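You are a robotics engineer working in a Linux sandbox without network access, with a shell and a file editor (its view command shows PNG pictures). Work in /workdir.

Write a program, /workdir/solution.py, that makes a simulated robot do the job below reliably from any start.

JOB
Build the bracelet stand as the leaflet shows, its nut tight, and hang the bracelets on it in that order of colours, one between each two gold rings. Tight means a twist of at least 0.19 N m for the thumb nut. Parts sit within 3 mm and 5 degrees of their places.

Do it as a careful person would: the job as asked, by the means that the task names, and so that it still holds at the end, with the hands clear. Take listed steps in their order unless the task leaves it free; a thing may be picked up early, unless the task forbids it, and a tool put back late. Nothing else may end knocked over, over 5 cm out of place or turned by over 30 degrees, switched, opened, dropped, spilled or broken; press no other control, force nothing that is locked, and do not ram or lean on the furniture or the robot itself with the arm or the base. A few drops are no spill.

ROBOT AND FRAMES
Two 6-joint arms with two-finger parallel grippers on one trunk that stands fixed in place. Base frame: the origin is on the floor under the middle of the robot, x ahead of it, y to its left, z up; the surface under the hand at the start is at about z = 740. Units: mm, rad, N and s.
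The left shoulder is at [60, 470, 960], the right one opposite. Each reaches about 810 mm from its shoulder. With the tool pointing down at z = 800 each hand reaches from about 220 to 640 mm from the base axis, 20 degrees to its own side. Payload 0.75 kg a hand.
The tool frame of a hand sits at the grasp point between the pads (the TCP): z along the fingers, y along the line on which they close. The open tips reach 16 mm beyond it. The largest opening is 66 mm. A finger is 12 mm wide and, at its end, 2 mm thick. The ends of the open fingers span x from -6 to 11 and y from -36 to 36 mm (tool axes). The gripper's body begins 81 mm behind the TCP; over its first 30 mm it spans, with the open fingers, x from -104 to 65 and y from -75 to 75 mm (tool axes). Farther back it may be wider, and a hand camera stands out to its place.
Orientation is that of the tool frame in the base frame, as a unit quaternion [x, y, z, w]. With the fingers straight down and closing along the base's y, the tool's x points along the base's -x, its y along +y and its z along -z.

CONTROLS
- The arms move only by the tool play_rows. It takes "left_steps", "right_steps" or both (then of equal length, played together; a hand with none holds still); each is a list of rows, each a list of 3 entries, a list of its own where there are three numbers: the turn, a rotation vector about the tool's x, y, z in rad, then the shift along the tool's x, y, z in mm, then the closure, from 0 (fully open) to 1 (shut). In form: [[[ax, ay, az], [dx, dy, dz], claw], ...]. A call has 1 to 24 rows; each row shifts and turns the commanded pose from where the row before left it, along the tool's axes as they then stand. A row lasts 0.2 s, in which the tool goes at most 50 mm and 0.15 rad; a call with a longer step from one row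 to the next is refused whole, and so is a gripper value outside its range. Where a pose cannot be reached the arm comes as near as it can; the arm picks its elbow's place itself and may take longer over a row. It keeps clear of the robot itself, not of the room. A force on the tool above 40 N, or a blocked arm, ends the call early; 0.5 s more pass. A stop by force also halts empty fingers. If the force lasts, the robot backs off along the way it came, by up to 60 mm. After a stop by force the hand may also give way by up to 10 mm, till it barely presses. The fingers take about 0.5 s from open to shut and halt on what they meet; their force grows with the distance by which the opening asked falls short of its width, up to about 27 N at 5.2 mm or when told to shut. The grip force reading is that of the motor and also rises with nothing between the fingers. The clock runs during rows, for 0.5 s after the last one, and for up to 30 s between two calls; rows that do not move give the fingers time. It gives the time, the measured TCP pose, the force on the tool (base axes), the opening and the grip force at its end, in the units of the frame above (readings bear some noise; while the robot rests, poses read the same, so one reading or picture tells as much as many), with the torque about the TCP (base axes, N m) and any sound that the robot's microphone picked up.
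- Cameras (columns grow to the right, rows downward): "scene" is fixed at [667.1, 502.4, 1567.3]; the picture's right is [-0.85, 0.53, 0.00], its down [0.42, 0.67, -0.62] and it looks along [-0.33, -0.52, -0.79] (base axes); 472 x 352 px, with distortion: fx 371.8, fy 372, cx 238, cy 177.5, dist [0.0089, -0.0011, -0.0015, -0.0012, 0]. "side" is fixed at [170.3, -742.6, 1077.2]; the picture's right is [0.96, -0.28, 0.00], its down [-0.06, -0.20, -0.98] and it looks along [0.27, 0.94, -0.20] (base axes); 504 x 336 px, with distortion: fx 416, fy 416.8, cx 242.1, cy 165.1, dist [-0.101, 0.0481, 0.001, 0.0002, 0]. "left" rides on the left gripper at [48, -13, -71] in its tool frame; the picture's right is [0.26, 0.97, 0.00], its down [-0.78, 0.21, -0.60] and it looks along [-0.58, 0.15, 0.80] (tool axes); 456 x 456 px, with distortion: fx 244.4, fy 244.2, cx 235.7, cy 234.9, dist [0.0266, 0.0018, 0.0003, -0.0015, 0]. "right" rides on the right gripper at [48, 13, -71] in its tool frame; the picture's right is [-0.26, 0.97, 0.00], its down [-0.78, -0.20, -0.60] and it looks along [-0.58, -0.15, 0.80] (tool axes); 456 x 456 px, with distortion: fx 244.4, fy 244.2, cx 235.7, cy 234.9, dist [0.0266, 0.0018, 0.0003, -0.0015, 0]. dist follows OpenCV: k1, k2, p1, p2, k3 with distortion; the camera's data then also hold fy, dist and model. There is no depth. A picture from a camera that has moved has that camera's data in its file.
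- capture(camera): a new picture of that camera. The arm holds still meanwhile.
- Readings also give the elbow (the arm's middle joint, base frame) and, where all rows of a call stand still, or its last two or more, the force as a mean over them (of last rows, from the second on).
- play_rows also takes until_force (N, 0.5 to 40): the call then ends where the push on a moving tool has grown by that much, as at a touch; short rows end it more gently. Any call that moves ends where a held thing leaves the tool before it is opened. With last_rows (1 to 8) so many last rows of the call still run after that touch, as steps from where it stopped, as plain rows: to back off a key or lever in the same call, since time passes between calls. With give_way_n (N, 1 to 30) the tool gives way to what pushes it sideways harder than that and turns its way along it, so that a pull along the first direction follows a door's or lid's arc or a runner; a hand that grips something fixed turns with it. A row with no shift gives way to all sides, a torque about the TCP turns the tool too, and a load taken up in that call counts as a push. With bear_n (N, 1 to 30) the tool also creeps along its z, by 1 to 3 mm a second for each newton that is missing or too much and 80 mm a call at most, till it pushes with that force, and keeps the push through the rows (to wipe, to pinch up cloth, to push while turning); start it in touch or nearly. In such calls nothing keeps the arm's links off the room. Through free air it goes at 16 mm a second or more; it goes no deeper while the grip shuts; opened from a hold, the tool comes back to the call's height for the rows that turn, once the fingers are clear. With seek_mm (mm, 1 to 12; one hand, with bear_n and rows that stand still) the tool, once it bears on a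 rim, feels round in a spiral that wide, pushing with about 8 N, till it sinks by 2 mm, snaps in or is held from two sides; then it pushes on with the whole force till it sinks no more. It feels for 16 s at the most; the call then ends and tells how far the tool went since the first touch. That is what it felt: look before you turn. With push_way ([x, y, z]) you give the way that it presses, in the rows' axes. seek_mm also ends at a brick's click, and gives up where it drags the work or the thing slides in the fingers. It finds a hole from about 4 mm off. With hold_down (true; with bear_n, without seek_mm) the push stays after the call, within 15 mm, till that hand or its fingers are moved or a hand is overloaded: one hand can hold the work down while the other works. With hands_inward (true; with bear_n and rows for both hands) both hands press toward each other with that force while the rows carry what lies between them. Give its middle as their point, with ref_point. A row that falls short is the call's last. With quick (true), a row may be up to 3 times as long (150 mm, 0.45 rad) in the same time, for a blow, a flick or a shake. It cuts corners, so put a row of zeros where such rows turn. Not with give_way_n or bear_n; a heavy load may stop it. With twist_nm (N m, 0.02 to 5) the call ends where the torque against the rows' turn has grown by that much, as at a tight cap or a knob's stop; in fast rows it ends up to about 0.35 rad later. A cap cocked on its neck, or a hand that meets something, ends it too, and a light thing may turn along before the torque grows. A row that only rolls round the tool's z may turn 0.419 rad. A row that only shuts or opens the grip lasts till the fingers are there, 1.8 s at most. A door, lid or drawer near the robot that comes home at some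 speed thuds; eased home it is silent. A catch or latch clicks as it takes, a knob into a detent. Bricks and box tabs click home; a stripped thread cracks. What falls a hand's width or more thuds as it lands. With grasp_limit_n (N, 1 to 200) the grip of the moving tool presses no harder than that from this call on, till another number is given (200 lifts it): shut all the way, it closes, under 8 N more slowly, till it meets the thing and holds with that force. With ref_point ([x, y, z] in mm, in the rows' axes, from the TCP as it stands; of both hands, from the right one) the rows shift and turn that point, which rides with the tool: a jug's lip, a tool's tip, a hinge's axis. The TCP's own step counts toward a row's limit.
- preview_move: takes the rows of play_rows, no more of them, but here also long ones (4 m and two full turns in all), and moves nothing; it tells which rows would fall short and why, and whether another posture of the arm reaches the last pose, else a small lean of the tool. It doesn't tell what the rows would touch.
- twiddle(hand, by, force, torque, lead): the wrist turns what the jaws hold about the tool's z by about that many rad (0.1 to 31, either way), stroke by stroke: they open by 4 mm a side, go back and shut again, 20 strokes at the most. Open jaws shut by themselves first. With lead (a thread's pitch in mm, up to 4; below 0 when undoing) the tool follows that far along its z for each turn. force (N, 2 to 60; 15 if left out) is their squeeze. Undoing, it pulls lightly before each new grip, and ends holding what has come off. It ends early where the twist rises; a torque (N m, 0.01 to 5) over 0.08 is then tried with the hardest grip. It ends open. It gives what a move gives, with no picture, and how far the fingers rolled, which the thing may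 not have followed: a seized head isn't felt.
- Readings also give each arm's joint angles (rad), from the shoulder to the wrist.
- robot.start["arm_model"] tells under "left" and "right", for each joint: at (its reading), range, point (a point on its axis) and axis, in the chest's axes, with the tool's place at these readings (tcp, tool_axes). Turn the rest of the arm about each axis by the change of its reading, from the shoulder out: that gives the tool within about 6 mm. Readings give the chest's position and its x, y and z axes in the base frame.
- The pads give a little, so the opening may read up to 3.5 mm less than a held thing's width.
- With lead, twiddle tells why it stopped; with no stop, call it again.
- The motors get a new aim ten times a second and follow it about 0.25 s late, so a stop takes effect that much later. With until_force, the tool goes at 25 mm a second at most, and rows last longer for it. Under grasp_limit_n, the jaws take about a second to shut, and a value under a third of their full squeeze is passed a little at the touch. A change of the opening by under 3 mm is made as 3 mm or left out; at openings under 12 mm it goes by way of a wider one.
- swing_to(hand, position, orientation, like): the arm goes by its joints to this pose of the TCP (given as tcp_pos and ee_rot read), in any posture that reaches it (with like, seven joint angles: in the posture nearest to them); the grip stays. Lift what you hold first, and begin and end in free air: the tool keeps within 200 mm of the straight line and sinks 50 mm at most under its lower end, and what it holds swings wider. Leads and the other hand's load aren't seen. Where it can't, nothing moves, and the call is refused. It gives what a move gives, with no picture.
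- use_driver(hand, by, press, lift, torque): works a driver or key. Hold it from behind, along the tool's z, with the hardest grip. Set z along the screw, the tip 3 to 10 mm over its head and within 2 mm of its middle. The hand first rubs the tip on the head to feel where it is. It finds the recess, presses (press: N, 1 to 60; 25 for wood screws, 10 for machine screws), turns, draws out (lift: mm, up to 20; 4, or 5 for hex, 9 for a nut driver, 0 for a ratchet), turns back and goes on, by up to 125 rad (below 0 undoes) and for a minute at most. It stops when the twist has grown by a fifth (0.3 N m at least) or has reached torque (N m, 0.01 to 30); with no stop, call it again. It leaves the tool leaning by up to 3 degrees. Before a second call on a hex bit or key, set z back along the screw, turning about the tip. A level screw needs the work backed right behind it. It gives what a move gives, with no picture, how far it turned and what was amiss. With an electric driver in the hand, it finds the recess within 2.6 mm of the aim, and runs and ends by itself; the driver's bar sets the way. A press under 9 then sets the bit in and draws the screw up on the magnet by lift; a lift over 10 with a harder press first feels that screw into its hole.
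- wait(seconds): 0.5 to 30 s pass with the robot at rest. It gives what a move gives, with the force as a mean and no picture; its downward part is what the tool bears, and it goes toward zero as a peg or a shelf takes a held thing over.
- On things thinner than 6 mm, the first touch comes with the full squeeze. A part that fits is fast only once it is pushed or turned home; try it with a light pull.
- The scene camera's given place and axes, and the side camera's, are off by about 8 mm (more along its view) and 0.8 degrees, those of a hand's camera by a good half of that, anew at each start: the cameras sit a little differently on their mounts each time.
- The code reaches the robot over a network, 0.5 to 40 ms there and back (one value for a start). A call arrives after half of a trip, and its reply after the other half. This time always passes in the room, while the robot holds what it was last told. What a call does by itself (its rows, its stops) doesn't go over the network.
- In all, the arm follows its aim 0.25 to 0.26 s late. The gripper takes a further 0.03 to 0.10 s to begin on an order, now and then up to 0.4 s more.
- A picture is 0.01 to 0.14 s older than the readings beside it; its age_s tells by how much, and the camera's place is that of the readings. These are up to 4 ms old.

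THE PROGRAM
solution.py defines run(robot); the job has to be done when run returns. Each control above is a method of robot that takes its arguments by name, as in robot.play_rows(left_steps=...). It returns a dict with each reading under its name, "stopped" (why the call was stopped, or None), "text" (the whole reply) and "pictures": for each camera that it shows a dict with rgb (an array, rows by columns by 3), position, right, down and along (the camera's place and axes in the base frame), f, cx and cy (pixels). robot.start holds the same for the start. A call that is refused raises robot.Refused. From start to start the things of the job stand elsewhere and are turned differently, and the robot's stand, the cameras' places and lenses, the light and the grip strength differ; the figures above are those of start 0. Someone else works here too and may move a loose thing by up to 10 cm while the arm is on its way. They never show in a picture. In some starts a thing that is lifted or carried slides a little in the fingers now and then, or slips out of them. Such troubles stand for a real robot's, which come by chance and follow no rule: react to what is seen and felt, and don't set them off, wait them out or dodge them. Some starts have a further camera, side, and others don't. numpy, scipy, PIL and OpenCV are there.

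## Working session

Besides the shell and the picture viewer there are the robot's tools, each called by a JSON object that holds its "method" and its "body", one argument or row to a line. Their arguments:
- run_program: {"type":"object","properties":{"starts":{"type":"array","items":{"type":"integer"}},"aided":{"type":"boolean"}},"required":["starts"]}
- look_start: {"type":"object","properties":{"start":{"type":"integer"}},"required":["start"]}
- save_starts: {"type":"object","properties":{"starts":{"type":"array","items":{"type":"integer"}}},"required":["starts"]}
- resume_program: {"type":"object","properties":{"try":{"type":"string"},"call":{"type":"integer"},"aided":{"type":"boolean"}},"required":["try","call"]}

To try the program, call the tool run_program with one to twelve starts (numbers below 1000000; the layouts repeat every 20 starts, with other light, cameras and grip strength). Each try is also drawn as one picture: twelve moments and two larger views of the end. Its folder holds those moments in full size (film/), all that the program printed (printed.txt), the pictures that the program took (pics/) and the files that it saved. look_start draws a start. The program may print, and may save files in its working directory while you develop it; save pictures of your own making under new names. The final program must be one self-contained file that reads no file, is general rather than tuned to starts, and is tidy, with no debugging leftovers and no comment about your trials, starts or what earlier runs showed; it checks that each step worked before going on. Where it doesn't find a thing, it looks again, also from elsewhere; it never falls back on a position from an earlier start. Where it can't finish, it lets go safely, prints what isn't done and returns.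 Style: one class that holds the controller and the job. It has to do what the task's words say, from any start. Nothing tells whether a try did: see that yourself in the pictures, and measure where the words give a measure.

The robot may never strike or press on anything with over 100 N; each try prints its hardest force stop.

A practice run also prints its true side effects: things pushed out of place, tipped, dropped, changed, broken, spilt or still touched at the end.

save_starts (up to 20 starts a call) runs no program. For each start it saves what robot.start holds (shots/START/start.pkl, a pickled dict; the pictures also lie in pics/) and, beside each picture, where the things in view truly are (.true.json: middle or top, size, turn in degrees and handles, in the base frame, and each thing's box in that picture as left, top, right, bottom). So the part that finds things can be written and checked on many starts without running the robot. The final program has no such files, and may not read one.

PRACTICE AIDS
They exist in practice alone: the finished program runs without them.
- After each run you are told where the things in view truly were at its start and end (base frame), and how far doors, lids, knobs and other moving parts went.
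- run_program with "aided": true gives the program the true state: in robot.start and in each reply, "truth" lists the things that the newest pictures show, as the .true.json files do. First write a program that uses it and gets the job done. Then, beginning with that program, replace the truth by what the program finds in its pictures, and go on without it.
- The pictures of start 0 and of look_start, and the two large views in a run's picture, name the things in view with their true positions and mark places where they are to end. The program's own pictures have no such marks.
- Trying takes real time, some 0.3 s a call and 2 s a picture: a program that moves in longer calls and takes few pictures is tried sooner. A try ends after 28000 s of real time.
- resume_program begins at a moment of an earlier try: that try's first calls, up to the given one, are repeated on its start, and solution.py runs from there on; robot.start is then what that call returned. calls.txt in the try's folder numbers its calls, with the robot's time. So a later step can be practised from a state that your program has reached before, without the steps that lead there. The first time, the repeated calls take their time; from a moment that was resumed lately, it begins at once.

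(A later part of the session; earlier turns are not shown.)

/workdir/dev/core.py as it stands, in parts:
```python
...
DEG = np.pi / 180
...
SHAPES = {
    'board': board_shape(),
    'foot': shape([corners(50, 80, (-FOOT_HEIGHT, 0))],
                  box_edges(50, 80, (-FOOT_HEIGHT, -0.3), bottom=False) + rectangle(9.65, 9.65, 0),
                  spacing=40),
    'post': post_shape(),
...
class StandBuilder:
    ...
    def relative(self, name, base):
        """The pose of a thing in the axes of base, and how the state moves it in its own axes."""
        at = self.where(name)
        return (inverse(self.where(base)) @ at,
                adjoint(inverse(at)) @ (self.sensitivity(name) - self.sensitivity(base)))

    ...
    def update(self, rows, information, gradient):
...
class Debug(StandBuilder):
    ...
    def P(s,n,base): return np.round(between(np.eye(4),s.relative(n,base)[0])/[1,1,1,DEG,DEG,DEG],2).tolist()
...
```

View /workdir/runs/030_start1/film.png

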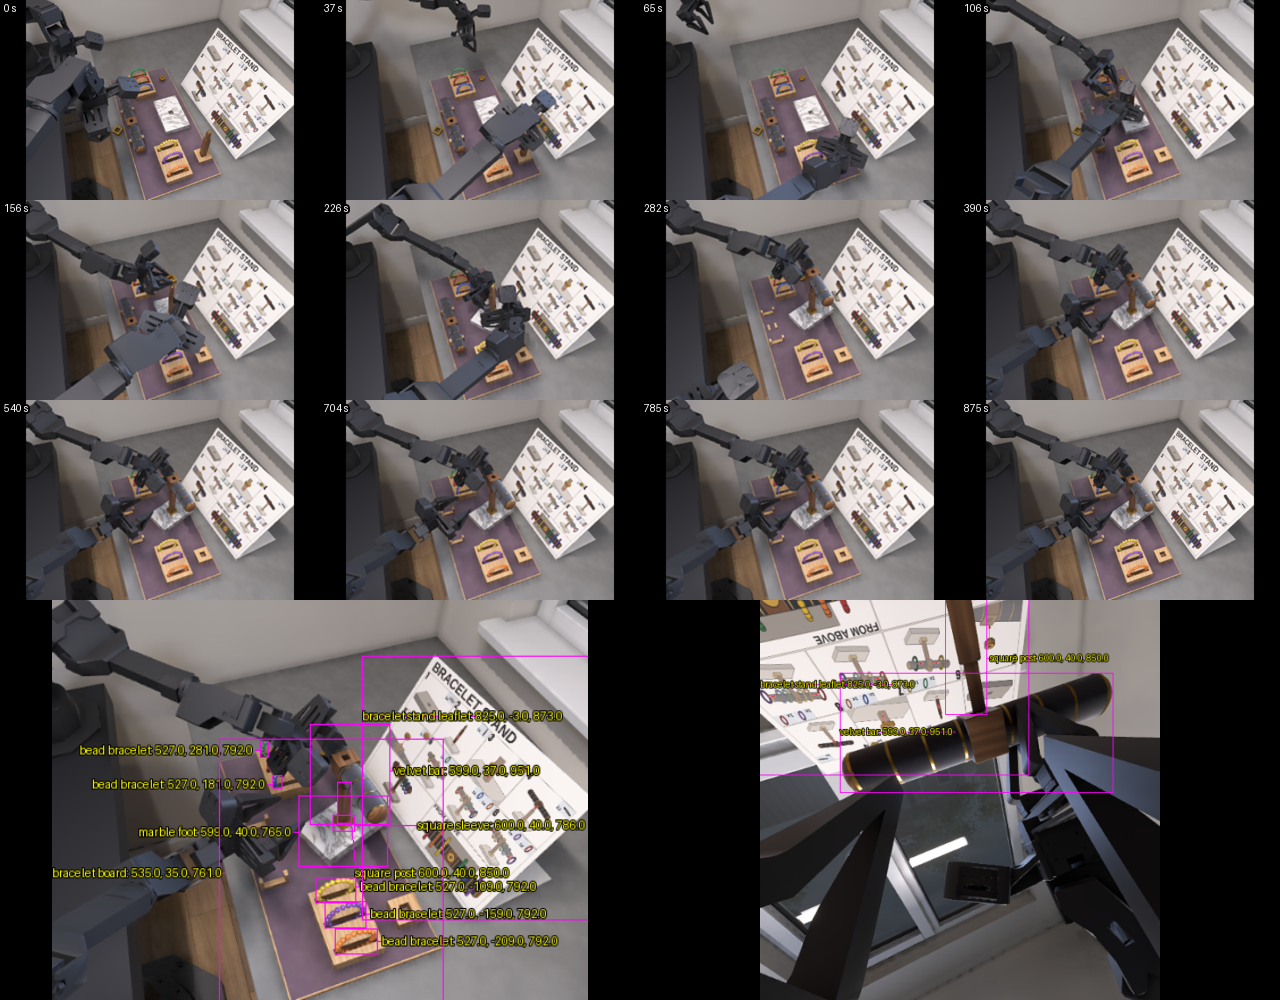

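```bash
cd /workdir; cat > dev/t9.py <<'E'
exec(open('/workdir/dev/core.py').read())
import glob
def load(f):
    d=pickle.loads(pickle.load(open(f,'rb'))['state']); b=object.__new__(Debug); b.__dict__.update(d); b.shapes={n:SHAPES[n] for n in d['names']}; return b
def skew(b,n):
    A=b.relative(n,'bar')[0]; y=A[:3,1]*np.sign(A[1,1]); return '%s(%.1f,%.1f)'%(n[:3],-np.arcsin(y[0])/DEG,np.arcsin(y[2])/DEG)
for s in (7,2,4,11,14,9):
    print(s,'hung ',[skew(load(glob.glob('/workdir/runs/035_start%d/%s[0-9]*.mark'%(s,n))[0]),n) for n in ('red','orange','yellow','green','blue','purple')])
    b=load('/workdir/runs/035_start%d/foot12.mark'%s); print(s,'check',[skew(b,n) for n in ('red','orange','yellow','green','blue','purple')], b.P('foot','board'))
E
python dev/t9.py; grep -B3 -A3 'CHECK' runs/035_start7/log.txt | cut -c1-250; python - <<'E'
import json,glob
f=glob.glob('/workdir/shots/7/**/*scene*.true.json',recursive=True)[0]; d=json.load(open(f)); d=d if isinstance(d,list) else d.get('things',d)
for o in d[:5]: print(o)
E
```

```text
7 hung  ['red(0.2,0.1)', 'ora(-1.2,-0.1)', 'yel(0.0,-0.1)', 'gre(0.2,0.1)', 'blu(-5.9,-0.6)', 'pur(0.3,-0.1)']
7 check ['red(0.3,-0.1)', 'ora(-1.1,-0.4)', 'yel(-0.1,0.4)', 'gre(-0.2,-0.0)', 'blu(-6.6,-0.5)', 'pur(-0.6,-0.3)'] [57.19, -0.51, 26.29, 0.02, 0.16, -3.11]
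2 hung  ['red(0.0,0.1)', 'ora(0.5,-0.7)', 'yel(0.9,0.4)', 'gre(-0.6,-0.6)', 'blu(0.5,-0.6)', 'pur(0.3,-0.6)']
2 check ['red(1.0,-0.3)', 'ora(0.8,-0.6)', 'yel(1.4,0.1)', 'gre(-0.7,-0.4)', 'blu(-0.3,-0.1)', 'pur(-1.3,0.1)'] [59.12, -0.38, 26.16, 0.02, 0.12, -1.08]
4 hung  ['red(0.4,1.2)', 'ora(-1.6,0.8)', 'yel(0.6,-0.1)', 'gre(-0.1,-0.3)', 'blu(0.2,-0.3)', 'pur(-0.3,-0.9)']
4 check ['red(1.8,0.2)', 'ora(-1.2,0.5)', 'yel(0.6,-0.0)', 'gre(-0.7,-0.1)', 'blu(-0.7,-0.0)', 'pur(-1.1,-0.4)'] [60.08, -0.01, 26.13, -0.0, -0.05, 0.03]
11 hung  ['red(0.3,0.6)', 'ora(-0.4,-0.6)', 'yel(0.2,0.1)', 'gre(-0.1,-0.9)', 'blu(-0.7,-0.5)', 'pur(0.0,-0.3)']
11 check ['red(1.7,0.0)', 'ora(0.7,-0.7)', 'yel(0.4,-0.1)', 'gre(-0.8,-0.4)', 'blu(-0.9,-0.2)', 'pur(-1.0,0.2)'] [60.16, -0.06, 26.09, -0.03, 0.07, -0.0]
14 hung  ['red(-0.5,-0.2)', 'ora(-0.0,-0.2)', 'yel(-0.1,0.1)', 'gre(-0.1,-0.3)', 'blu(0.3,-0.7)', 'pur(0.1,-1.0)']
14 check ['red(0.6,-0.5)', 'ora(0.4,-0.3)', 'yel(0.4,-0.0)', 'gre(-0.4,-0.3)', 'blu(-0.1,-0.5)', 'pur(-1.0,-0.3)'] [60.25, -0.08, 26.08, 0.03, -0.1, -0.02]
9 hung  ['red(1.4,0.9)', 'ora(-0.5,0.7)', 'yel(0.6,-0.1)', 'gre(-0.2,0.2)', 'blu(1.0,-0.3)', 'pur(-0.5,-1.6)']
9 check ['red(2.7,-0.0)', 'ora(0.2,0.4)', 'yel(1.4,-0.2)', 'gre(-0.5,0.2)', 'blu(0.4,-0.2)', 'pur(-1.2,-0.8)'] [60.24, -0.25, 26.24, -0.04, -0.03, 0.01]
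[1289.7]   move r 25 [ 425.  -15. 1002.] e [  2.   3.  -5. -11.  18.  10.] [-1.9 -0.8 -2.4] F [-4.9, -3.9, -0.1]
[1289.7]   pic 298 left  board:0.74/75/2,2 bar:0.54/73/5,5 post:0.60/17/1,1 green:0.69/71/5,5 yellow:0.71/78/7,7 blue:0.70/73/4,4 orange:0.70/80/2,2 purple:0.67/67/4,4 red:0.64/65/5,5
[1289.7]   pic 299 right board:0.69/121/2,2 foot:0.89/56/1,1 bar:0.51/62/8,8 post:0.90/52/1,1 green:0.70/50/2,2 yellow:0.65/63/7,7 blue:0.64/71/6,6 orange:0.66/67/8,8 purple:0.66/74/3,3 red:0.71/66/1,1
[1289.7] CHECK [-0.8, 0.38, 135.03, -0.03, -0.19, 1.76] [array([-0.3,  0.9, -0.4]), array([ 0.5, -1.2, -0.7]), array([ 0.3,  0.7, -0.6]), array([ 0.9, -2.2, -0.6]), array([-0. , -1.1, -0.6]), array([-0.1, -1.8, -0.4])]
[1289.7] MARK foot12 call 724
[1294.8]   move l 15 [ 295.  337. 1056.] e [-20.  -2.  10.   1.   5. -13.] [-5.  -2.9 -3.4] F [2.8, -1.1, 1.7]
[1301.6]   move r 25 [ 300. -342. 1058.] e [ -8.  -6.  10.   3.  -8. -13.] [-0.2 -1.9 -1.5] F [3.3, 2.4, 2.6]
{'name': 'square post', 'centre': [588.0, -125.0, 846.0], 'size': [18.0, 18.0, 185.0], 'yaw': -90.0, 'tilt': 0, 'foot_top_z': [754.0, 939.0], 'box': [205, 246, 224, 327]}
{'name': 'square sleeve', 'centre': [634.0, 311.0, 756.0], 'size': [32.0, 32.0, 16.0], 'yaw': -90.0, 'tilt': 35, 'foot_top_z': [740.0, 771.0], 'box': [373, 202, 394, 223]}
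{'name': 'velvet bar', 'centre': [380.0, 85.0, 780.0], 'size': [260.0, 40.0, 40.0], 'yaw': -90.0, 'tilt': 0, 'foot_top_z': [760.0, 800.0], 'box': [172, 165, 269, 233]}
{'name': 'bead bracelet', 'centre': [477.0, 280.0, 792.0], 'size': [75.0, 75.0, 10.0], 'yaw': -173.0, 'tilt': 90, 'foot_top_z': [754.0, 829.0], 'box': [303, 157, 332, 186]}
{'name': 'bead bracelet', 'centre': [477.0, -160.0, 792.0], 'size': [75.0, 75.0, 10.0], 'yaw': -173.0, 'tilt': 90, 'foot_top_z': [754.0, 829.0], 'box': [141, 265, 171, 304]}
```

```bash
cd /workdir; wc -l src/*.py dev/debug.py; cat dev/b.sh; cat src/a_geometry.py
```

```text
  467 src/a_geometry.py
  191 src/b_pictures.py
  511 src/c_core.py
  136 src/d_find.py
  193 src/e_hands.py
  284 src/f_job.py
   97 dev/debug.py
 1879 total
#!/bin/sh
# b.sh experiment.py : builds solution.py from the sources, the debug class and an experiment
cd /workdir
cat src/a_*.py src/b_*.py src/c_*.py $(ls src/[d-y]_*.py 2>/dev/null) dev/debug.py > dev/core.py
[ -n "$1" ] && cat dev/core.py dev/$1 > solution.py
exit 0
"""Builds the bracelet stand and hangs the bracelets on it. Units: mm, rad, N, s."""
from contextlib import suppress
from itertools import product
from operator import itemgetter
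from types import SimpleNamespace

import cv2
import numpy as np
from numpy.linalg import norm
from scipy.ndimage import gaussian_filter1d
from scipy.optimize import linear_sum_assignment
from scipy.sparse.csgraph import dijkstra
from scipy.spatial import ConvexHull, KDTree
from scipy.spatial.transform import Rotation

# ---------------------------------------------------------------- poses (4 x 4 matrices)

UP = np.array([0., 0., 1.])
DEG = np.pi / 180


def pose(place=(0, 0, 0), axes=np.eye(3)):
    matrix = np.eye(4)
    matrix[:3, :3], matrix[:3, 3] = axes, place
    return matrix


def cross_matrix(v):
    return np.array([[0, -v[2], v[1]], [v[2], 0, -v[0]], [-v[1], v[0], 0]])


def turn(*vector):
    """The rotation matrix of a rotation vector."""
    angle = norm(vector) + 1e-12
    k = cross_matrix(vector) / angle
    return np.eye(3) + np.sin(angle) * k + (1 - np.cos(angle)) * k @ k


def inverse(a):
    return pose(-a[:3, :3].T @ a[:3, 3], a[:3, :3].T)


def motion(vector):
    """The pose of a six-vector: a shift and a rotation vector."""
    return pose(vector[:3], turn(*vector[3:]))


def between(a, b):
    """The six-vector that leads from pose a to pose b, in the axes of a."""
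    step = inverse(a) @ b
    return np.r_[step[:3, 3], Rotation.from_matrix(step[:3, :3]).as_rotvec()]


def apply(a, points):
    return np.asarray(points, float) @ a[:3, :3].T + a[:3, 3]


def adjoint(a):
    axes = a[:3, :3]
    return np.block([[axes, cross_matrix(a[:3, 3]) @ axes], [np.zeros((3, 3)), axes]])


def raised(a, height):
    return pose(UP * height) @ a


def spun(degrees):
    return pose(axes=turn(0, 0, degrees * DEG))


def yaw_of(a, axis=0):
    """The heading of an axis of a pose, in degrees."""
    return np.arctan2(a[1, axis], a[0, axis]) / DEG


def unit(v):
    return v / (norm(v, axis=-1, keepdims=True) + 1e-12)


def tool_axes(yaw, pitch, roll=0):
    """Fingers leaning from straight down by pitch, toward yaw, then rolled. In degrees."""
    return (turn(0, 0, yaw * DEG) @ turn(0, -pitch * DEG, 0) @ np.diag([-1., 1., -1.])
            @ turn(0, 0, roll * DEG))


def spread(shift, angle):
    """The covariance of a pose, from standard deviations in mm and degrees."""
    return np.diag(np.r_[np.ones(3) * shift, np.ones(3) * angle * DEG] ** 2)


# ---------------------------------------------------------------- the arms

HANDS = ('left', 'right')
SIDE = {'left': 1, 'right': -1}
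OTHER = {'left': 'right', 'right': 'left'}
SHOULDER = {hand: np.array([60., 470. * SIDE[hand], 960.]) for hand in HANDS}
JOINT_SIGNS = {'left': np.array([-1, 1, 1, -1, 1, -1]), 'right': np.ones(6)}
JOINT_LOW = np.array([-3.0, -1.78, 0.06, -3.0, 0.12, -3.0])
JOINT_HIGH = np.array([3.0, 1.21, 3.05, 3.0, 2.17, 3.0])
UPPER_ARM = np.array([60., 0., 300.])
FOREARM = 300.
WRIST_TO_TCP = 199.8
WIDEST = 66.
PINCH = np.array([4., 0., 15.])


def chain(hand, q):
    """The tool's pose at the joint angles q, each joint's axis, and a point on each axis."""
    waist = turn(0, 0, q[0])
    upper, lower = waist @ turn(0, q[1], 0), waist @ turn(0, q[1] + q[2], 0)
    rolled = lower @ turn(0, 0, q[3])
    tool = rolled @ turn(0, q[4], 0) @ turn(0, 0, q[5])
    elbow = SHOULDER[hand] + upper @ UPPER_ARM
    wrist = elbow + lower[:, 2] * FOREARM
    axes = np.array([UP, waist[:, 1], waist[:, 1], lower[:, 2], rolled[:, 1], tool[:, 2]])
    points = np.array([SHOULDER[hand], SHOULDER[hand], elbow, wrist, wrist, wrist])
    return pose(wrist + tool[:, 2] * WRIST_TO_TCP, tool), axes, points


def stretch(hand, tool):
    """How far the wrist is from the shoulder."""
    return norm(apply(tool, [0, 0, -WRIST_TO_TCP]) - SHOULDER[hand])


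def joint_angles(hand, tool):
    """The joint angles for a tool pose, or None. The wrist always bends the same way, because the
    arm cannot be led through the posture in which it is straight."""
    wrist = apply(tool, [0, 0, -WRIST_TO_TCP]) - SHOULDER[hand]
    span, upper = norm(wrist), norm(UPPER_ARM)
    if not 150 < span < 603:
        return None
    waist, lean = np.arctan2(wrist[1], wrist[0]), np.arccos(wrist[2] / span)
    shoulder = (lean - np.arccos((upper ** 2 + span ** 2 - FOREARM ** 2) / (2 * upper * span))
                - np.arctan2(UPPER_ARM[0], UPPER_ARM[2]))
    forearm = lean + np.arccos((FOREARM ** 2 + span ** 2 - upper ** 2) / (2 * FOREARM * span))
    rest = (turn(0, 0, waist) @ turn(0, forearm, 0)).T @ tool[:3, :3]
    q = np.array([waist, shoulder, forearm - shoulder, np.arctan2(rest[1, 2], rest[0, 2]),
                  np.arccos(np.clip(rest[2, 2], -1, 1)), np.arctan2(rest[2, 1], -rest[2, 0])])
    return q if np.all((JOINT_LOW < q) & (q < JOINT_HIGH)) else None


def spare_angle(q):
    """How far the joints keep from their limits."""
    return np.minimum(q - JOINT_LOW, JOINT_HIGH - q).min()


def reaching(hand, tool):
    """Joint angles that bring the fingertips to their place in a tool pose. Where the arm is a
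    little too short for it, the tool leans."""
    for _ in range(3):
        wrist = -PINCH - WRIST_TO_TCP * UP
        lever = np.cross(wrist, unit(apply(inverse(tool), SHOULDER[hand]) - PINCH - wrist))
        angle = np.clip((stretch(hand, tool) - 602) / (norm(lever) + 1), 0, 3 * DEG)
        tool = tool @ pose(PINCH, turn(*unit(lever) * angle)) @ pose(-PINCH)
    q = joint_angles(hand, tool)
    if q is None:
        raise Mishap('a place is out of reach')
    return q


def weight_torques(hand, q):
    """About what the arm's own weight asks of each joint (N m)."""
    tool, axes, points = chain(hand, q)
    shoulder, elbow, wrist = points[1:4]
    links = ((0.8, 0.3 * shoulder + 0.7 * elbow, 2), (0.75, 0.45 * elbow + 0.55 * wrist, 3),
             (0.95, apply(tool, [-12, 0, -125]), 6))
    torques = np.zeros(6)
    for mass, centre, joints in links:
        lever = centre - points[:joints]
        torques[:joints] += 9.81e-3 * mass * (lever[:, 0] * axes[:joints, 1]
                                              - lever[:, 1] * axes[:joints, 0])
    return torques


# ---------------------------------------------------------------- shapes

PLANES = 14
BEAD_RADIUS, RING_RADIUS, BEADS = 4.8, 32.7, 20


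def corners(x, y, z):
    """The corners of a box. Each extent is a pair of limits or a half width."""
    return np.array(list(product(*[e if np.ndim(e) else (-e, e) for e in (x, y, z)])), float)


def box_edges(x, y, z, bottom=True):
    c = corners(x, y, z)
    return [(c[i], c[i | bit]) for i in range(8) for bit in (1, 2, 4)
            if not i & bit and (bottom or (i | bit) & 1)]


def outline(points):
    return list(zip(points, np.roll(points, -1, axis=0)))


def rectangle(x, y, z):
    return outline(corners(x, y, (z, z))[[0, 2, 6, 4]])


def circle(radius, axis, at, count=24):
    """Points round the y (1) or z (2) axis, at a place along it."""
    angles = np.arange(count) * 2 * np.pi / count
    return np.insert(radius * np.c_[np.cos(angles), np.sin(angles)], axis, at, axis=1)


def drum(radius, axis, start, end):
    return np.vstack([circle(radius, axis, start, 12), circle(radius, axis, end, 12)])


def around(centre, half):
    return centre - half, centre + half


def skin(points, spacing):
    """Points on the surface of the convex hull of points."""
    found = [points]
    for triangle in points[ConvexHull(points).simplices]:
        n = int(norm(triangle - np.roll(triangle, 1, axis=0), axis=1).max() / spacing) + 1
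        found.append(np.array([(i, j, n - i - j) for i in range(n + 1)
                               for j in range(n + 1 - i)]) @ triangle / n)
    found = np.vstack(found)
    return found[np.unique(np.round(found / spacing), axis=0, return_index=True)[1].tolist()
                 + list(range(len(points)))]


def shape(solids=(), edges=(), rods=(), beads=(), spacing=6):
    """A rigid thing: convex solids and beads that hide and collide, and what a camera sees of it.

    Edges are pairs of points; rods (two points and a radius) and beads show their outlines."""
    beads = np.reshape(beads, (-1, 3))
    planes = np.tile([0, 0, 0, -1e6], (len(solids) + len(beads), PLANES, 1))
    centres = [(points.min(0) + points.max(0)) / 2 for points in solids]
    for k, points in enumerate(solids):
        faces = np.unique(ConvexHull(points).equations.round(4), axis=0)
        planes[k, :len(faces)] = faces
    radii = [norm(points - centre, axis=1).max() for points, centre in zip(solids, centres)]
    points = [skin(points, spacing) for points in solids]
    points += [beads + BEAD_RADIUS * way for way in np.r_[np.eye(3), -np.eye(3)]]
    return SimpleNamespace(planes=planes, centres=np.array(centres + list(beads)),
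                           radii=np.array(radii + [BEAD_RADIUS] * len(beads)),
                           size=norm(np.ptp(np.vstack(points), axis=0)),
                           points=np.vstack(points), edges=np.reshape(edges, (-1, 2, 3)),
                           rods=[(np.array(a), np.array(b), r) for a, b, r in rods], beads=beads)


# The kit. The board's origin is on its mat, the foot's at the mouth of its hole, the post's at its
# lower end, and that of every other part in its middle.
TABLE = -12.
FOOT_HEIGHT, HOLE_DEPTH = 26., 20.
SHAFT_TOP, TENON_TOP, STUD_TOP = 135., 173., 185.
GOLD_RINGS = (23., 55., 87., 119.)
NUT_SEAT = 28.
RACK_X, RACK_TOP, RING_HEIGHT = -8., 28., 40.
SLOTS = (145., 195., 245., -145., -195., -245.)
ON_BOARD = {'foot': (60, 0, FOOT_HEIGHT), 'post': (103, -210, 2), 'bar': (-105, 0, 28)}


def board_edge(x, y):
    """How far a place lies beyond the board's edge."""
    return np.maximum(abs(x) - 140, abs(y) - 290)


def resting_poses(x, y, half, yaws):
    """How a small square part may lie near a place, each way with its covariance: flat on the board,
    flat on the table, or leaning from the board's edge down to the table."""
    beyond = board_edge(x, y)
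    outward = np.array([np.sign(x), 0, 0] if beyond == abs(x) - 140 else [0, np.sign(y), 0])
    edge = pose((x, y, 0) - beyond * outward, np.c_[outward, np.cross(UP, outward), UP])
    for yaw in yaws:
        reach = half * (abs(np.cos(yaw * DEG)) + abs(np.sin(yaw * DEG)))
        ways = [(-out, 8, 0) for out in range(3, 300, 9)]
        ways += [(reach + out, 8 + TABLE, 0) for out in range(3, 300, 9)]
        ways += [(-TABLE / np.tan(tilt) - reach * np.cos(tilt) + 8 * np.sin(tilt),
                  TABLE + reach * np.sin(tilt) + 8 * np.cos(tilt), tilt)
                 for tilt in np.array([19, 25, 32, 40]) * DEG]
        for out, z, tilt in ways:
            if abs(out - beyond) < 12:
                doubt = spread((1.5, 5, 0.7), (3, 3, 7)) if tilt else spread((3, 5, 0.3), (0.3, 0.3, 7))
                axes = adjoint(spun(-yaw))
                yield edge @ pose((out, 0, z), turn(0, tilt, 0)) @ spun(yaw), axes @ doubt @ axes.T


def board_shape():
    blocks = [(around(RACK_X, 47), around(195 * s, 70), (0, RACK_TOP)) for s in (1, -1)]
    blocks += [(around(103, 25), around(-210, 25), (0, 22))]
    blocks += [(around(-105 + 24.5 * a, 3.5), around(71 * b, 6), (0, 30))
               for a, b in product((1, -1), repeat=2)]
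    edges = rectangle(138, 287.5, 0)
    edges += [edge for block in blocks for edge in box_edges(*block, bottom=False)]
    edges += [edge for y in SLOTS
              for edge in rectangle(around(RACK_X, 39.3), around(y, 5.9), RACK_TOP)]
    return shape([corners(*block) for block in blocks + [(140, 290, (TABLE, 0))]], edges,
                 spacing=40)


def bar_shape():
    bands = [s * y + side for s, y, side in product((1, -1), GOLD_RINGS[1:], (1.4, -1.4))]
    edges = box_edges(20, 17, 20) + rectangle(6.65, 6.65, 20) + rectangle(6.65, 6.65, -20)
    edges += [edge for y in bands for edge in outline(circle(20.4, 1, y, 20))]
    return shape([corners(20, 17, 20), drum(20, 1, 17, 128), drum(20, 1, -128, -17)], edges,
                 [((0, 26 * s, 0), (0, 116 * s, 0), 20) for s in (1, -1)], spacing=8)


def sleeve_shape():
    walls = [(16, (9.6, 16), 8), (16, (-16, -9.6), 8), ((9.6, 16), 16, 8), ((-16, -9.6), 16, 8)]
    return shape([corners(*wall) for wall in walls],
                 box_edges(16, 16, 8) + rectangle(9.6, 9.6, 8) + rectangle(9.6, 9.6, -8))


def post_shape():
    shaft, tenon = (9, 9, (0, SHAFT_TOP)), (6, 6, (SHAFT_TOP, TENON_TOP))
    return shape([corners(*shaft), corners(*tenon), drum(3, 2, TENON_TOP, STUD_TOP)],
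                 box_edges(*shaft) + box_edges(*tenon, bottom=False) + outline(circle(2.8, 2, STUD_TOP, 6)),
                 [((0, 0, TENON_TOP), (0, 0, STUD_TOP), 3)])


def nut_shape():
    rims = ((13.2, 8, 16), (13.2, -3, 16), (8.5, -8, 12), (3, 8, 8), (3, -8, 8))
    return shape([drum(13.2, 2, -3, 8), drum(8.5, 2, -8, -3)],
                 [edge for radius, z, count in rims for edge in outline(circle(radius, 2, z, count))],
                 [((0, 0, -3), (0, 0, 8), 13.3), ((0, 0, -8), (0, 0, -3), 8.5)])


SHAPES = {
    'board': board_shape(),
    'foot': shape([corners(50, 80, (-FOOT_HEIGHT, 0))],
                  box_edges(50, 80, (-FOOT_HEIGHT, -0.3), bottom=False) + rectangle(9.65, 9.65, 0),
                  spacing=40),
    'post': post_shape(),
    'sleeve': sleeve_shape(),
    'bar': bar_shape(),
    'nut': nut_shape(),
}

# The leaflet's order, as each bracelet's place along the bar (to the left of the post).
BAYS = {'green': -39., 'yellow': 39., 'blue': -71., 'orange': 71., 'purple': -103., 'red': 103.}
HUES = {'green': 135, 'yellow': 52, 'blue': 222, 'orange': 25, 'purple': 280, 'red': 358}
SHAPES.update(dict.fromkeys(BAYS, shape(beads=circle(RING_RADIUS, 1, 0, BEADS))))

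# The gripper. A finger's shape has its pad at y = 0; it lies on the side of y that its sign tells.
TIP = 16.
FINGER = np.array([(9, -0.1, TIP), (9, 1.6, TIP), (-1, -0.1, TIP), (-1, 1.6, TIP),
                   (19.1, 5.2, -35), (19.1, 24, -35), (-19.2, 4.9, -35), (-19.2, 24, -35),
                   (22, 7.5, -62), (22, 30, -52), (-27, 6.5, -55), (-27, 30, -55)])


def pinching(place, *angles):
    """The tool pose whose fingertips meet at a place; the angles are those of tool_axes."""
    axes = tool_axes(*angles)
    return pose(place - axes @ PINCH, axes)


def hold(width, opening, cost, depth, *pinch):
    """A way to hold a part: the tool's pose in its axes, with the tips a depth beyond the pinch."""
    return SimpleNamespace(tool=pinching(*pinch) @ pose((0, 0, depth)),
                           width=width, opening=opening, cost=cost)


def spins(count):
    return [spun(360 * k / count) for k in range(count)]


SYMMETRIES = {'post': spins(4), 'sleeve': spins(4), 'bar': spins(2), 'nut': spins(24)}
SYMMETRIES.update(dict.fromkeys(BAYS, [pose(axes=turn(0, 2 * np.pi * k / BEADS, 0)) @ spin
                                       for k in range(BEADS) for spin in spins(2)]))
HOLDS = {
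    'post': [hold(25, 45, abs(pitch - 62) / 5, 3, (0, 0, 62), 45, pitch) for pitch in (62, 52, 72)]
    + [hold(18, 40, 3, 3, (0, 0, z), 0, pitch) for z in (62, 85) for pitch in (62, 75)],
    'sleeve': [hold(32, opening, abs(pitch - 52) / 8 + (52 - opening) / 4, 1, (0, 0, z), 0, pitch)
               for pitch in (52, 60, 44, 72, 84, 25, 0) for opening, z in ((52, 1), (42, 1), (40, 4))]
    + [hold(45, opening, 4 + abs(pitch - 52) / 8 + (62 - opening) / 4, 4, (0, 0, z), 45, pitch)
       for pitch in (52, 60, 72, 84, 38) for opening, z in ((62, 2), (54, 4))]
    + [hold(6.4, 17, 2, 0, (0, 12.8 * side, 3), 0, pitch) for pitch in (0, 15) for side in (1, -1)],
    'bar': [hold(40, 62 - (pitch - 32) / 2, (pitch - 32) / 4, 6, (0, 39 * side, 0), 0, pitch, roll)
            for pitch in (32, 40, 46) for side in (1, -1) for roll in (90, -90)],
    'nut': [hold(26, opening, abs(pitch - 48) / 8 + (44 - opening) / 4, 3, (0, 0, 3), 0, pitch)
            for pitch in (48, 56, 38, 15) for opening in (44, 36)],
}
HOLDS.update(dict.fromkeys(BAYS, [hold(9.6, 30, 0, 4, (-RING_RADIUS, 0, 0), 0, 90)]))


def heights(*levels):
    return [pose((0, 0, z)) for z in levels]


# What each part goes onto, and the poses in that thing's axes through which it gets there.
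ONTO = {'post': 'foot', 'sleeve': 'post', 'bar': 'post', 'nut': 'bar', **dict.fromkeys(BAYS, 'bar')}
COURSES = {'post': heights(25, 0, -HOLE_DEPTH),
           'sleeve': heights(STUD_TOP + 30, STUD_TOP + 10, STUD_TOP - 15, SHAFT_TOP + 8, 110, 70, 40,
                             HOLE_DEPTH + 8),
           'bar': heights(STUD_TOP + 45, STUD_TOP + 25, TENON_TOP + 20, 175, 162, SHAFT_TOP + 20),
           'nut': heights(65, 50, 38) + [pose((0, 0, 33)) @ spun(-yaw) for yaw in (0, 35, 70)]}
COURSES.update({name: [pose((0, y * np.sign(bay), 0)) for y in (170, 145, 116, abs(bay))]
                + [pose((0, bay, -7.5))] for name, bay in BAYS.items()})

# For the parts that are pushed on: the pose of the course at which the two meet, what the free hand
# has to see of that, and its line of sight (its widest heading, its dip and its length).
MOUTHS = {'post': (1, corners(10, 10, (0.5, 40)), 60, 30, 140),
          'sleeve': (3, corners(16, 16, (115, 165)), 80, 10, 140),
          'bar': (2, corners(20, 17, (150, 215)), 20, 0, 150),
          'nut': (2, corners(13, 13, (22, 55)), 70, 5, 120)}


def finger_shape(sign):
    points = FINGER * (1, sign, 1)
    knuckle = drum(9.5, 1, 5 * sign, 28 * sign) + (21, 0, -51.5)
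    carriage = corners(21, sorted((6 * sign, 29 * sign)), (-81, -55))
    return shape([points[:8], points[4:], knuckle, carriage], points[[[0, 2], [1, 5], [2, 6]]],
                 spacing=4)


def palm_shape(side):
    blocks = [(22, 75, (-111, -81)), ((-66, -20), 18, (-130, -81)), ((-112, -62), 23, (-135, -95)),
              (32, 32, (-225, -111)), ((20, 66), sorted((-2 * side, -27 * side)), (-92, -66))]
    return shape([corners(*block) for block in blocks], spacing=10)


FINGERS = {sign: finger_shape(sign) for sign in (1, -1)}
PALMS = {hand: palm_shape(SIDE[hand]) for hand in HANDS}
LINK = shape([drum(30, 2, 0, FOREARM)], spacing=25)

# What else there is to keep clear of. In the board's axes: the table, the wall, the row of leaflets
# and the neighbouring job. In the base frame: the robot's own beam and mast.
SURROUNDINGS = shape([corners((-195, 600), (-1500, 620), (TABLE - 60, TABLE)),
                      corners(900, (620, 700), (-300, 900)),
                      np.vstack([corners((195, 400), (-1500, 310), (TABLE, TABLE)),
                                 corners((250, 400), (-1500, 310), (260, 260))]),
                      corners((-195, 600), (-1500, -520), (TABLE, 120))], spacing=900)
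TRUNK = shape([corners((-300, 170), 640, (700, 836)), corners((-200, 40), 60, (836, 1700))], spacing=900)


def gather(placed):
    """Joins the solids of several (shape, pose, margin) in the base frame."""
    planes = np.concatenate([thing.planes @ inverse(at) - (0, 0, 0, margin)
                             for thing, at, margin in placed])
    centres = np.concatenate([apply(at, thing.centres) for thing, at, _ in placed])
    radii = np.concatenate([thing.radii + margin for thing, _, margin in placed])
    return planes, centres, radii


def hidden(eye, points, solids):
    """Which points cannot be seen from the eye."""
    planes, centres, radii = solids
    rays, to_centres = points - eye, centres - eye
    lengths = norm(rays, axis=1)
    along = np.clip(unit(rays) @ to_centres.T, 0, lengths[:, None] - 0.3)
    miss = (to_centres ** 2).sum(1) - 2 * along * (unit(rays) @ to_centres.T) + along ** 2
    ray, solid = np.nonzero(miss < radii ** 2)
    rate = np.einsum('nkc,nc->nk', planes[solid, :, :3], rays[ray]) + 1e-12
    crossing = -(planes[solid] @ np.r_[eye, 1]) / rate
    enters = np.where(rate < 0, crossing, 0).max(1, initial=0)
    leaves = np.where(rate > 0, crossing, 1).min(1, initial=1)
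    return np.isin(np.arange(len(points)), ray[enters < leaves])


def gap(points, solids, limit=40.):
    """The least distance from the points to the solids, up to the limit."""
    planes, centres, radii = solids
    near = norm(np.clip(centres, points.min(0), points.max(0)) - centres, axis=1) < radii + limit
    planes, centres, radii = planes[near], centres[near], radii[near]
    squares = (points ** 2).sum(1)[:, None] - 2 * points @ centres.T + (centres ** 2).sum(1)
    point, solid = np.nonzero(squares < (radii + limit) ** 2)
    flat = np.einsum('nkc,nc->nk', planes[solid, :, :3], points[point]) + planes[solid, :, 3]
    ball = np.sqrt(abs(squares[point, solid])) - radii[solid]
    return np.maximum(flat.max(1), ball).min(initial=limit)
```

```bash
cd /workdir; cat src/b_pictures.py
```

```text
# ---------------------------------------------------------------- pictures

def camera_pose(picture):
    axes = np.array([picture['right'], picture['down'], picture['along']]).T
    return pose(picture['position'], Rotation.from_matrix(axes).as_matrix())


def project(picture, points):
    """The pixels of points given in the camera's axes."""
    x, y = np.moveaxis(points[..., :2] / np.maximum(points[..., 2:], 1e-3), -1, 0)
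    k1, k2, p1, p2, k3 = picture['dist']
    r2 = np.minimum(x * x + y * y, 2.5)
    scale = 1 + r2 * (k1 + r2 * (k2 + r2 * k3))
    u = x * scale + 2 * p1 * x * y + p2 * (r2 + 2 * x * x)
    v = y * scale + 2 * p2 * x * y + p1 * (r2 + 2 * y * y)
    return np.stack([picture['f'] * u + picture['cx'], picture['fy'] * v + picture['cy']], -1)


def in_view(picture, points, border=4):
    size = np.array(picture['rgb'].shape[1::-1])
    pixels = project(picture, points)
    return (points[..., 2] > 15) & np.all((pixels > border) & (pixels < size - 1 - border), -1)


def pick(image, pixels):
    pixels = pixels.astype(np.float32)
    return cv2.remap(image, pixels[..., 0], pixels[..., 1], cv2.INTER_LINEAR,
                     borderMode=cv2.BORDER_REPLICATE)


def hue(colour):
    return cv2.cvtColor(np.float32([[colour]]), cv2.COLOR_RGB2HSV)[0, 0, 0]


def goldness(picture):
    """How golden each pixel is, from 0 to 1."""
    red, green, blue = np.moveaxis(np.log(cv2.GaussianBlur(picture['rgb'], (0, 0), 0.8) + 8.), 2, 0)
    glare = np.clip((green - 5.4) / 0.15, 0, 1)
    return (np.clip((2.5 + 3 * glare) * (green - blue) - 0.6 + 0.3 * glare, 0, 1)
            * (red > green - 0.05) * (red - green < 0.9 * (green - blue)))


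def contour(picture, thing, eye, spacing):
    """Points along a shape's edges and outlines as seen from the eye, about spacing pixels apart.

    Also gives their tangents and the number of the line that each lies on."""
    lines = [thing.edges]
    for a, b, radius in thing.rods:
        axis = unit(b - a)
        out = eye - a - axis * ((eye - a) @ axis)
        ratio = min(radius / norm(out), 1)
        for side in (1, -1):
            way = ratio * unit(out) + side * np.sqrt(1 - ratio ** 2) * np.cross(axis, unit(out))
            lines.append([(a + radius * way, b + radius * way)])
    lines = np.concatenate(lines)
    rays = unit(lines - eye)
    counts = (norm(rays[:, 0] - rays[:, 1], axis=1) * picture['f'] / spacing + 0.5).astype(int)
    line = np.repeat(np.arange(len(lines)), counts)
    share = (np.arange(len(line)) - np.repeat(np.cumsum(counts) - counts, counts) + 1)
    along = (lines[:, 1] - lines[:, 0])[line]
    points, tangents = lines[line, 0] + along * (share / (counts[line] + 1))[:, None], unit(along)
    if len(thing.beads):
        sight = unit(eye - thing.beads)[:, None]
        across = unit(np.cross(sight, (0.3, 0.1, 0.9)))
        ring = circle(1, 2, 0, 10)
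        out = ring[:, :1] * across + ring[:, 1:2] * np.cross(sight, across)
        points = (thing.beads[:, None] + BEAD_RADIUS * out).reshape(-1, 3)
        tangents = np.cross(sight, out).reshape(-1, 3)
        line = np.repeat(np.arange(len(thing.beads)), len(ring))
    return points, tangents, line


def image_motion(picture, at, points, tangents):
    """Pixels and normals of contour points of a thing whose pose in the camera is at, and how
    the pixels move with that pose."""
    seen = apply(at, points)
    pixels = project(picture, seen)
    along = unit(project(picture, apply(at, points + 0.1 * tangents)) - pixels)
    slopes = np.concatenate([np.broadcast_to(np.eye(2), (len(seen), 2, 2)),
                             -seen[:, :2, None] / seen[:, 2:, None]], axis=2)
    slopes = slopes * picture['f'] / seen[:, 2:, None] @ at[:3, :3]
    jacobian = np.concatenate([slopes, np.cross(points[:, None], slopes)], axis=2)
    return pixels, along @ [[0, 1], [-1, 0]], jacobian


def edge_strength(picture, level):
    """Edge strength above its surroundings, for eight normals, at 1 / 2 ** level of full size."""
    if 'strength' not in picture:
        image = cv2.GaussianBlur(np.log(picture['rgb'].astype(np.float32) + 15), (0, 0), 0.7)
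        dx, dy = (cv2.Sobel(image, -1, *order, scale=1 / 8) for order in ((1, 0), (0, 1)))
        xx, xy, yy = (cv2.transform(a, np.ones((1, 3))) for a in (dx * dx, dx * dy, dy * dy))
        size = np.sqrt(xx + yy) + 1e-6
        size = size / (size + 0.03 + cv2.GaussianBlur(size, (0, 0), 4)) / size ** 2
        maps = [np.maximum((xx - yy) * np.cos(a) + 2 * xy * np.sin(a), 0) * size
                for a in np.arange(8, dtype=np.float32) * np.float32(np.pi / 4)]
        pyramid = [cv2.GaussianBlur(np.dstack(maps), (0, 0), 0.7)]
        for _ in range(3):
            pyramid.append(cv2.pyrDown(pyramid[-1]))
        picture['strength'] = [(a - cv2.blur(a, (11, 11))) * 1.6 ** k for k, a in enumerate(pyramid)]
    return picture['strength'][level]


def rough_fits(picture, at, covariance, points, tangents, random):
    """Searches the poses that the covariance allows for those whose contour lies on edges."""
    pixels, normals, jacobian = image_motion(picture, at, points, tangents)
    bins = np.rint(np.arctan2(normals[:, 1], normals[:, 0]) * 8 / np.pi).astype(int) % 8
    moves = (jacobian @ np.linalg.cholesky(covariance)).reshape(-1, 6)
    _, sizes, modes = np.linalg.svd(moves / np.sqrt(len(points)), full_matrices=False)
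    blur, tried = max(norm(sizes), 1.), random.normal(size=(2000, 6)) * 1.3 * (sizes > 0.4)
    while True:
        blur *= 0.6
        level = int(np.clip(np.log2(blur / 1.2), 0, 3))
        strength = edge_strength(picture, level)
        shifted = (pixels + (tried @ modes @ moves.T).reshape(len(tried), -1, 2)) / 2 ** level
        u, v = (np.clip(shifted[..., k] + 0.5, 0, strength.shape[1 - k] - 1).astype(int)
                for k in (0, 1))
        score = strength[v, u, bins].mean(1) - 0.001 * (tried ** 2).sum(1)
        best = tried[np.argsort(-score)[:40]]
        if blur < 0.5:
            return at @ motion(np.linalg.cholesky(covariance) @ (best[:5].mean(0) @ modes))
        jitter = np.minimum(0.45 * blur / (sizes + 1e-9), 0.7) * (sizes > 0.4)
        tried = np.vstack([best, np.repeat(best, 20, axis=0) + random.normal(size=(800, 6)) * jitter])


def find_edges(picture, pixels, normals, reach):
    """Looks along each normal for the likeliest edge within reach: its pixel and its weight."""
    if 'linear' not in picture:
        picture['linear'] = (picture['rgb'].astype(np.float32) / 255) ** 2.2
    steps = np.arange(-reach - 2, reach + 2.1, 0.25)
    line = pixels[:, None] + normals[:, None] * steps[:, None]
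    along = (normals @ [[0, 1], [-1, 0]])[:, None]
    profile = sum(pick(picture['linear'], line + k * along) for k in (-1, 0, 1)) / 3
    slope = 4 * norm(gaussian_filter1d(profile, 2, axis=1, order=1), axis=2)
    before, here, after = slope[:, :-2], slope[:, 1:-1], slope[:, 2:]
    steps = steps[1:-1]
    score = ((here >= before) & (here > after) & (abs(steps) <= reach)) * np.sqrt(here) \
        * np.exp(-0.5 * (steps / (0.6 * reach)) ** 2)
    index = np.arange(len(pixels)), score.argmax(1)
    a, b, c = before[index], here[index], after[index]
    found = steps[index[1]] + 0.125 * np.clip((a - c) / (a - 2 * b + c - 1e-12), -1, 1)
    contrast = b / (norm(profile.mean(1), axis=1) + 0.02) * (score[index] > 0)
    return pixels + normals * found[:, None], np.clip((contrast - 0.05) / 0.15, 0, 1)


def distinctness(pixels, normals, points, line):
    """How much each contour point counts. Lines that fall together in the picture count as one."""
    i, j = KDTree(pixels).query_pairs(4, output_type='ndarray').T
    close = (abs(((pixels[i] - pixels[j]) * normals[i]).sum(1)) < 2) \
        & (abs((normals[i] * normals[j]).sum(1)) > 0.9)
    own = (line[i] == line[j]) | (norm(points[i] - points[j], axis=1) < 2.5)
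    same, total = (1 + np.bincount(np.r_[i[some], j[some]], minlength=len(pixels))
                   for some in (close & own, close))
    return same / total


def fine_fit(picture, at, prior, covariance, points, tangents, line):
    """Fits a pose to the edges near its contour.

    Gives the pose, the information and the gradient about the prior, and how many points fitted."""
    stiffness = np.linalg.inv(covariance)
    crowd = np.bincount(line)[line]
    for reach, tolerance in ((3, 1.5), (2.5, 0.9), (2, 0.6), (2, 0.6)):
        pixels, normals, jacobian = image_motion(picture, at, points, tangents)
        found, weights = find_edges(picture, pixels, normals, reach)
        counts = distinctness(pixels, normals, points, line)
        for _ in range(3):
            pixels, normals, jacobian = image_motion(picture, at, points, tangents)
            rows = np.einsum('nc,nck->nk', normals, jacobian)
            bias = 0.2 ** 2 + (0.12 * norm(rows[:, :3], axis=1)) ** 2
            errors = ((found - pixels) * normals).sum(1)
            agrees = counts * weights / (1 + errors ** 2 / (tolerance ** 2 + bias)) ** 1.5
            weighted = rows.T * agrees * counts / (0.3 ** 2 + bias * (1 + crowd / 2))
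            information, offset = weighted @ rows, between(prior, at)
            gradient = weighted @ errors + information @ offset
            at = at @ motion(np.linalg.solve(information + stiffness,
                                             weighted @ errors - stiffness @ offset))
    return SimpleNamespace(pose=at, information=information, gradient=gradient,
                           lasting=lasting_doubt(at, points), strain=offset @ stiffness @ offset,
                           share=agrees.sum() / counts.sum(), count=agrees.sum(), points=counts.sum())


def lasting_doubt(at, points):
    """The covariance of what a fit gets wrong however many points it has: above all the distance
    of a thing, which it takes from its size, and the tilt of a small one."""
    centre, size = points.mean(0), norm(points.std(0))
    sight, lever = centre - inverse(at)[:3, 3], adjoint(pose(centre))
    along, tilt = np.outer(unit(sight), unit(sight)), min(3.2 / size, 0.3) ** 2
    doubt = spread(0.12, 0.1)
    doubt[:3, :3] += along * (0.025 * norm(sight)) ** 2
    doubt[3:, 3:] += (np.eye(3) - 0.93 * along) * tilt ** 2
    return lever @ doubt @ lever.T
```

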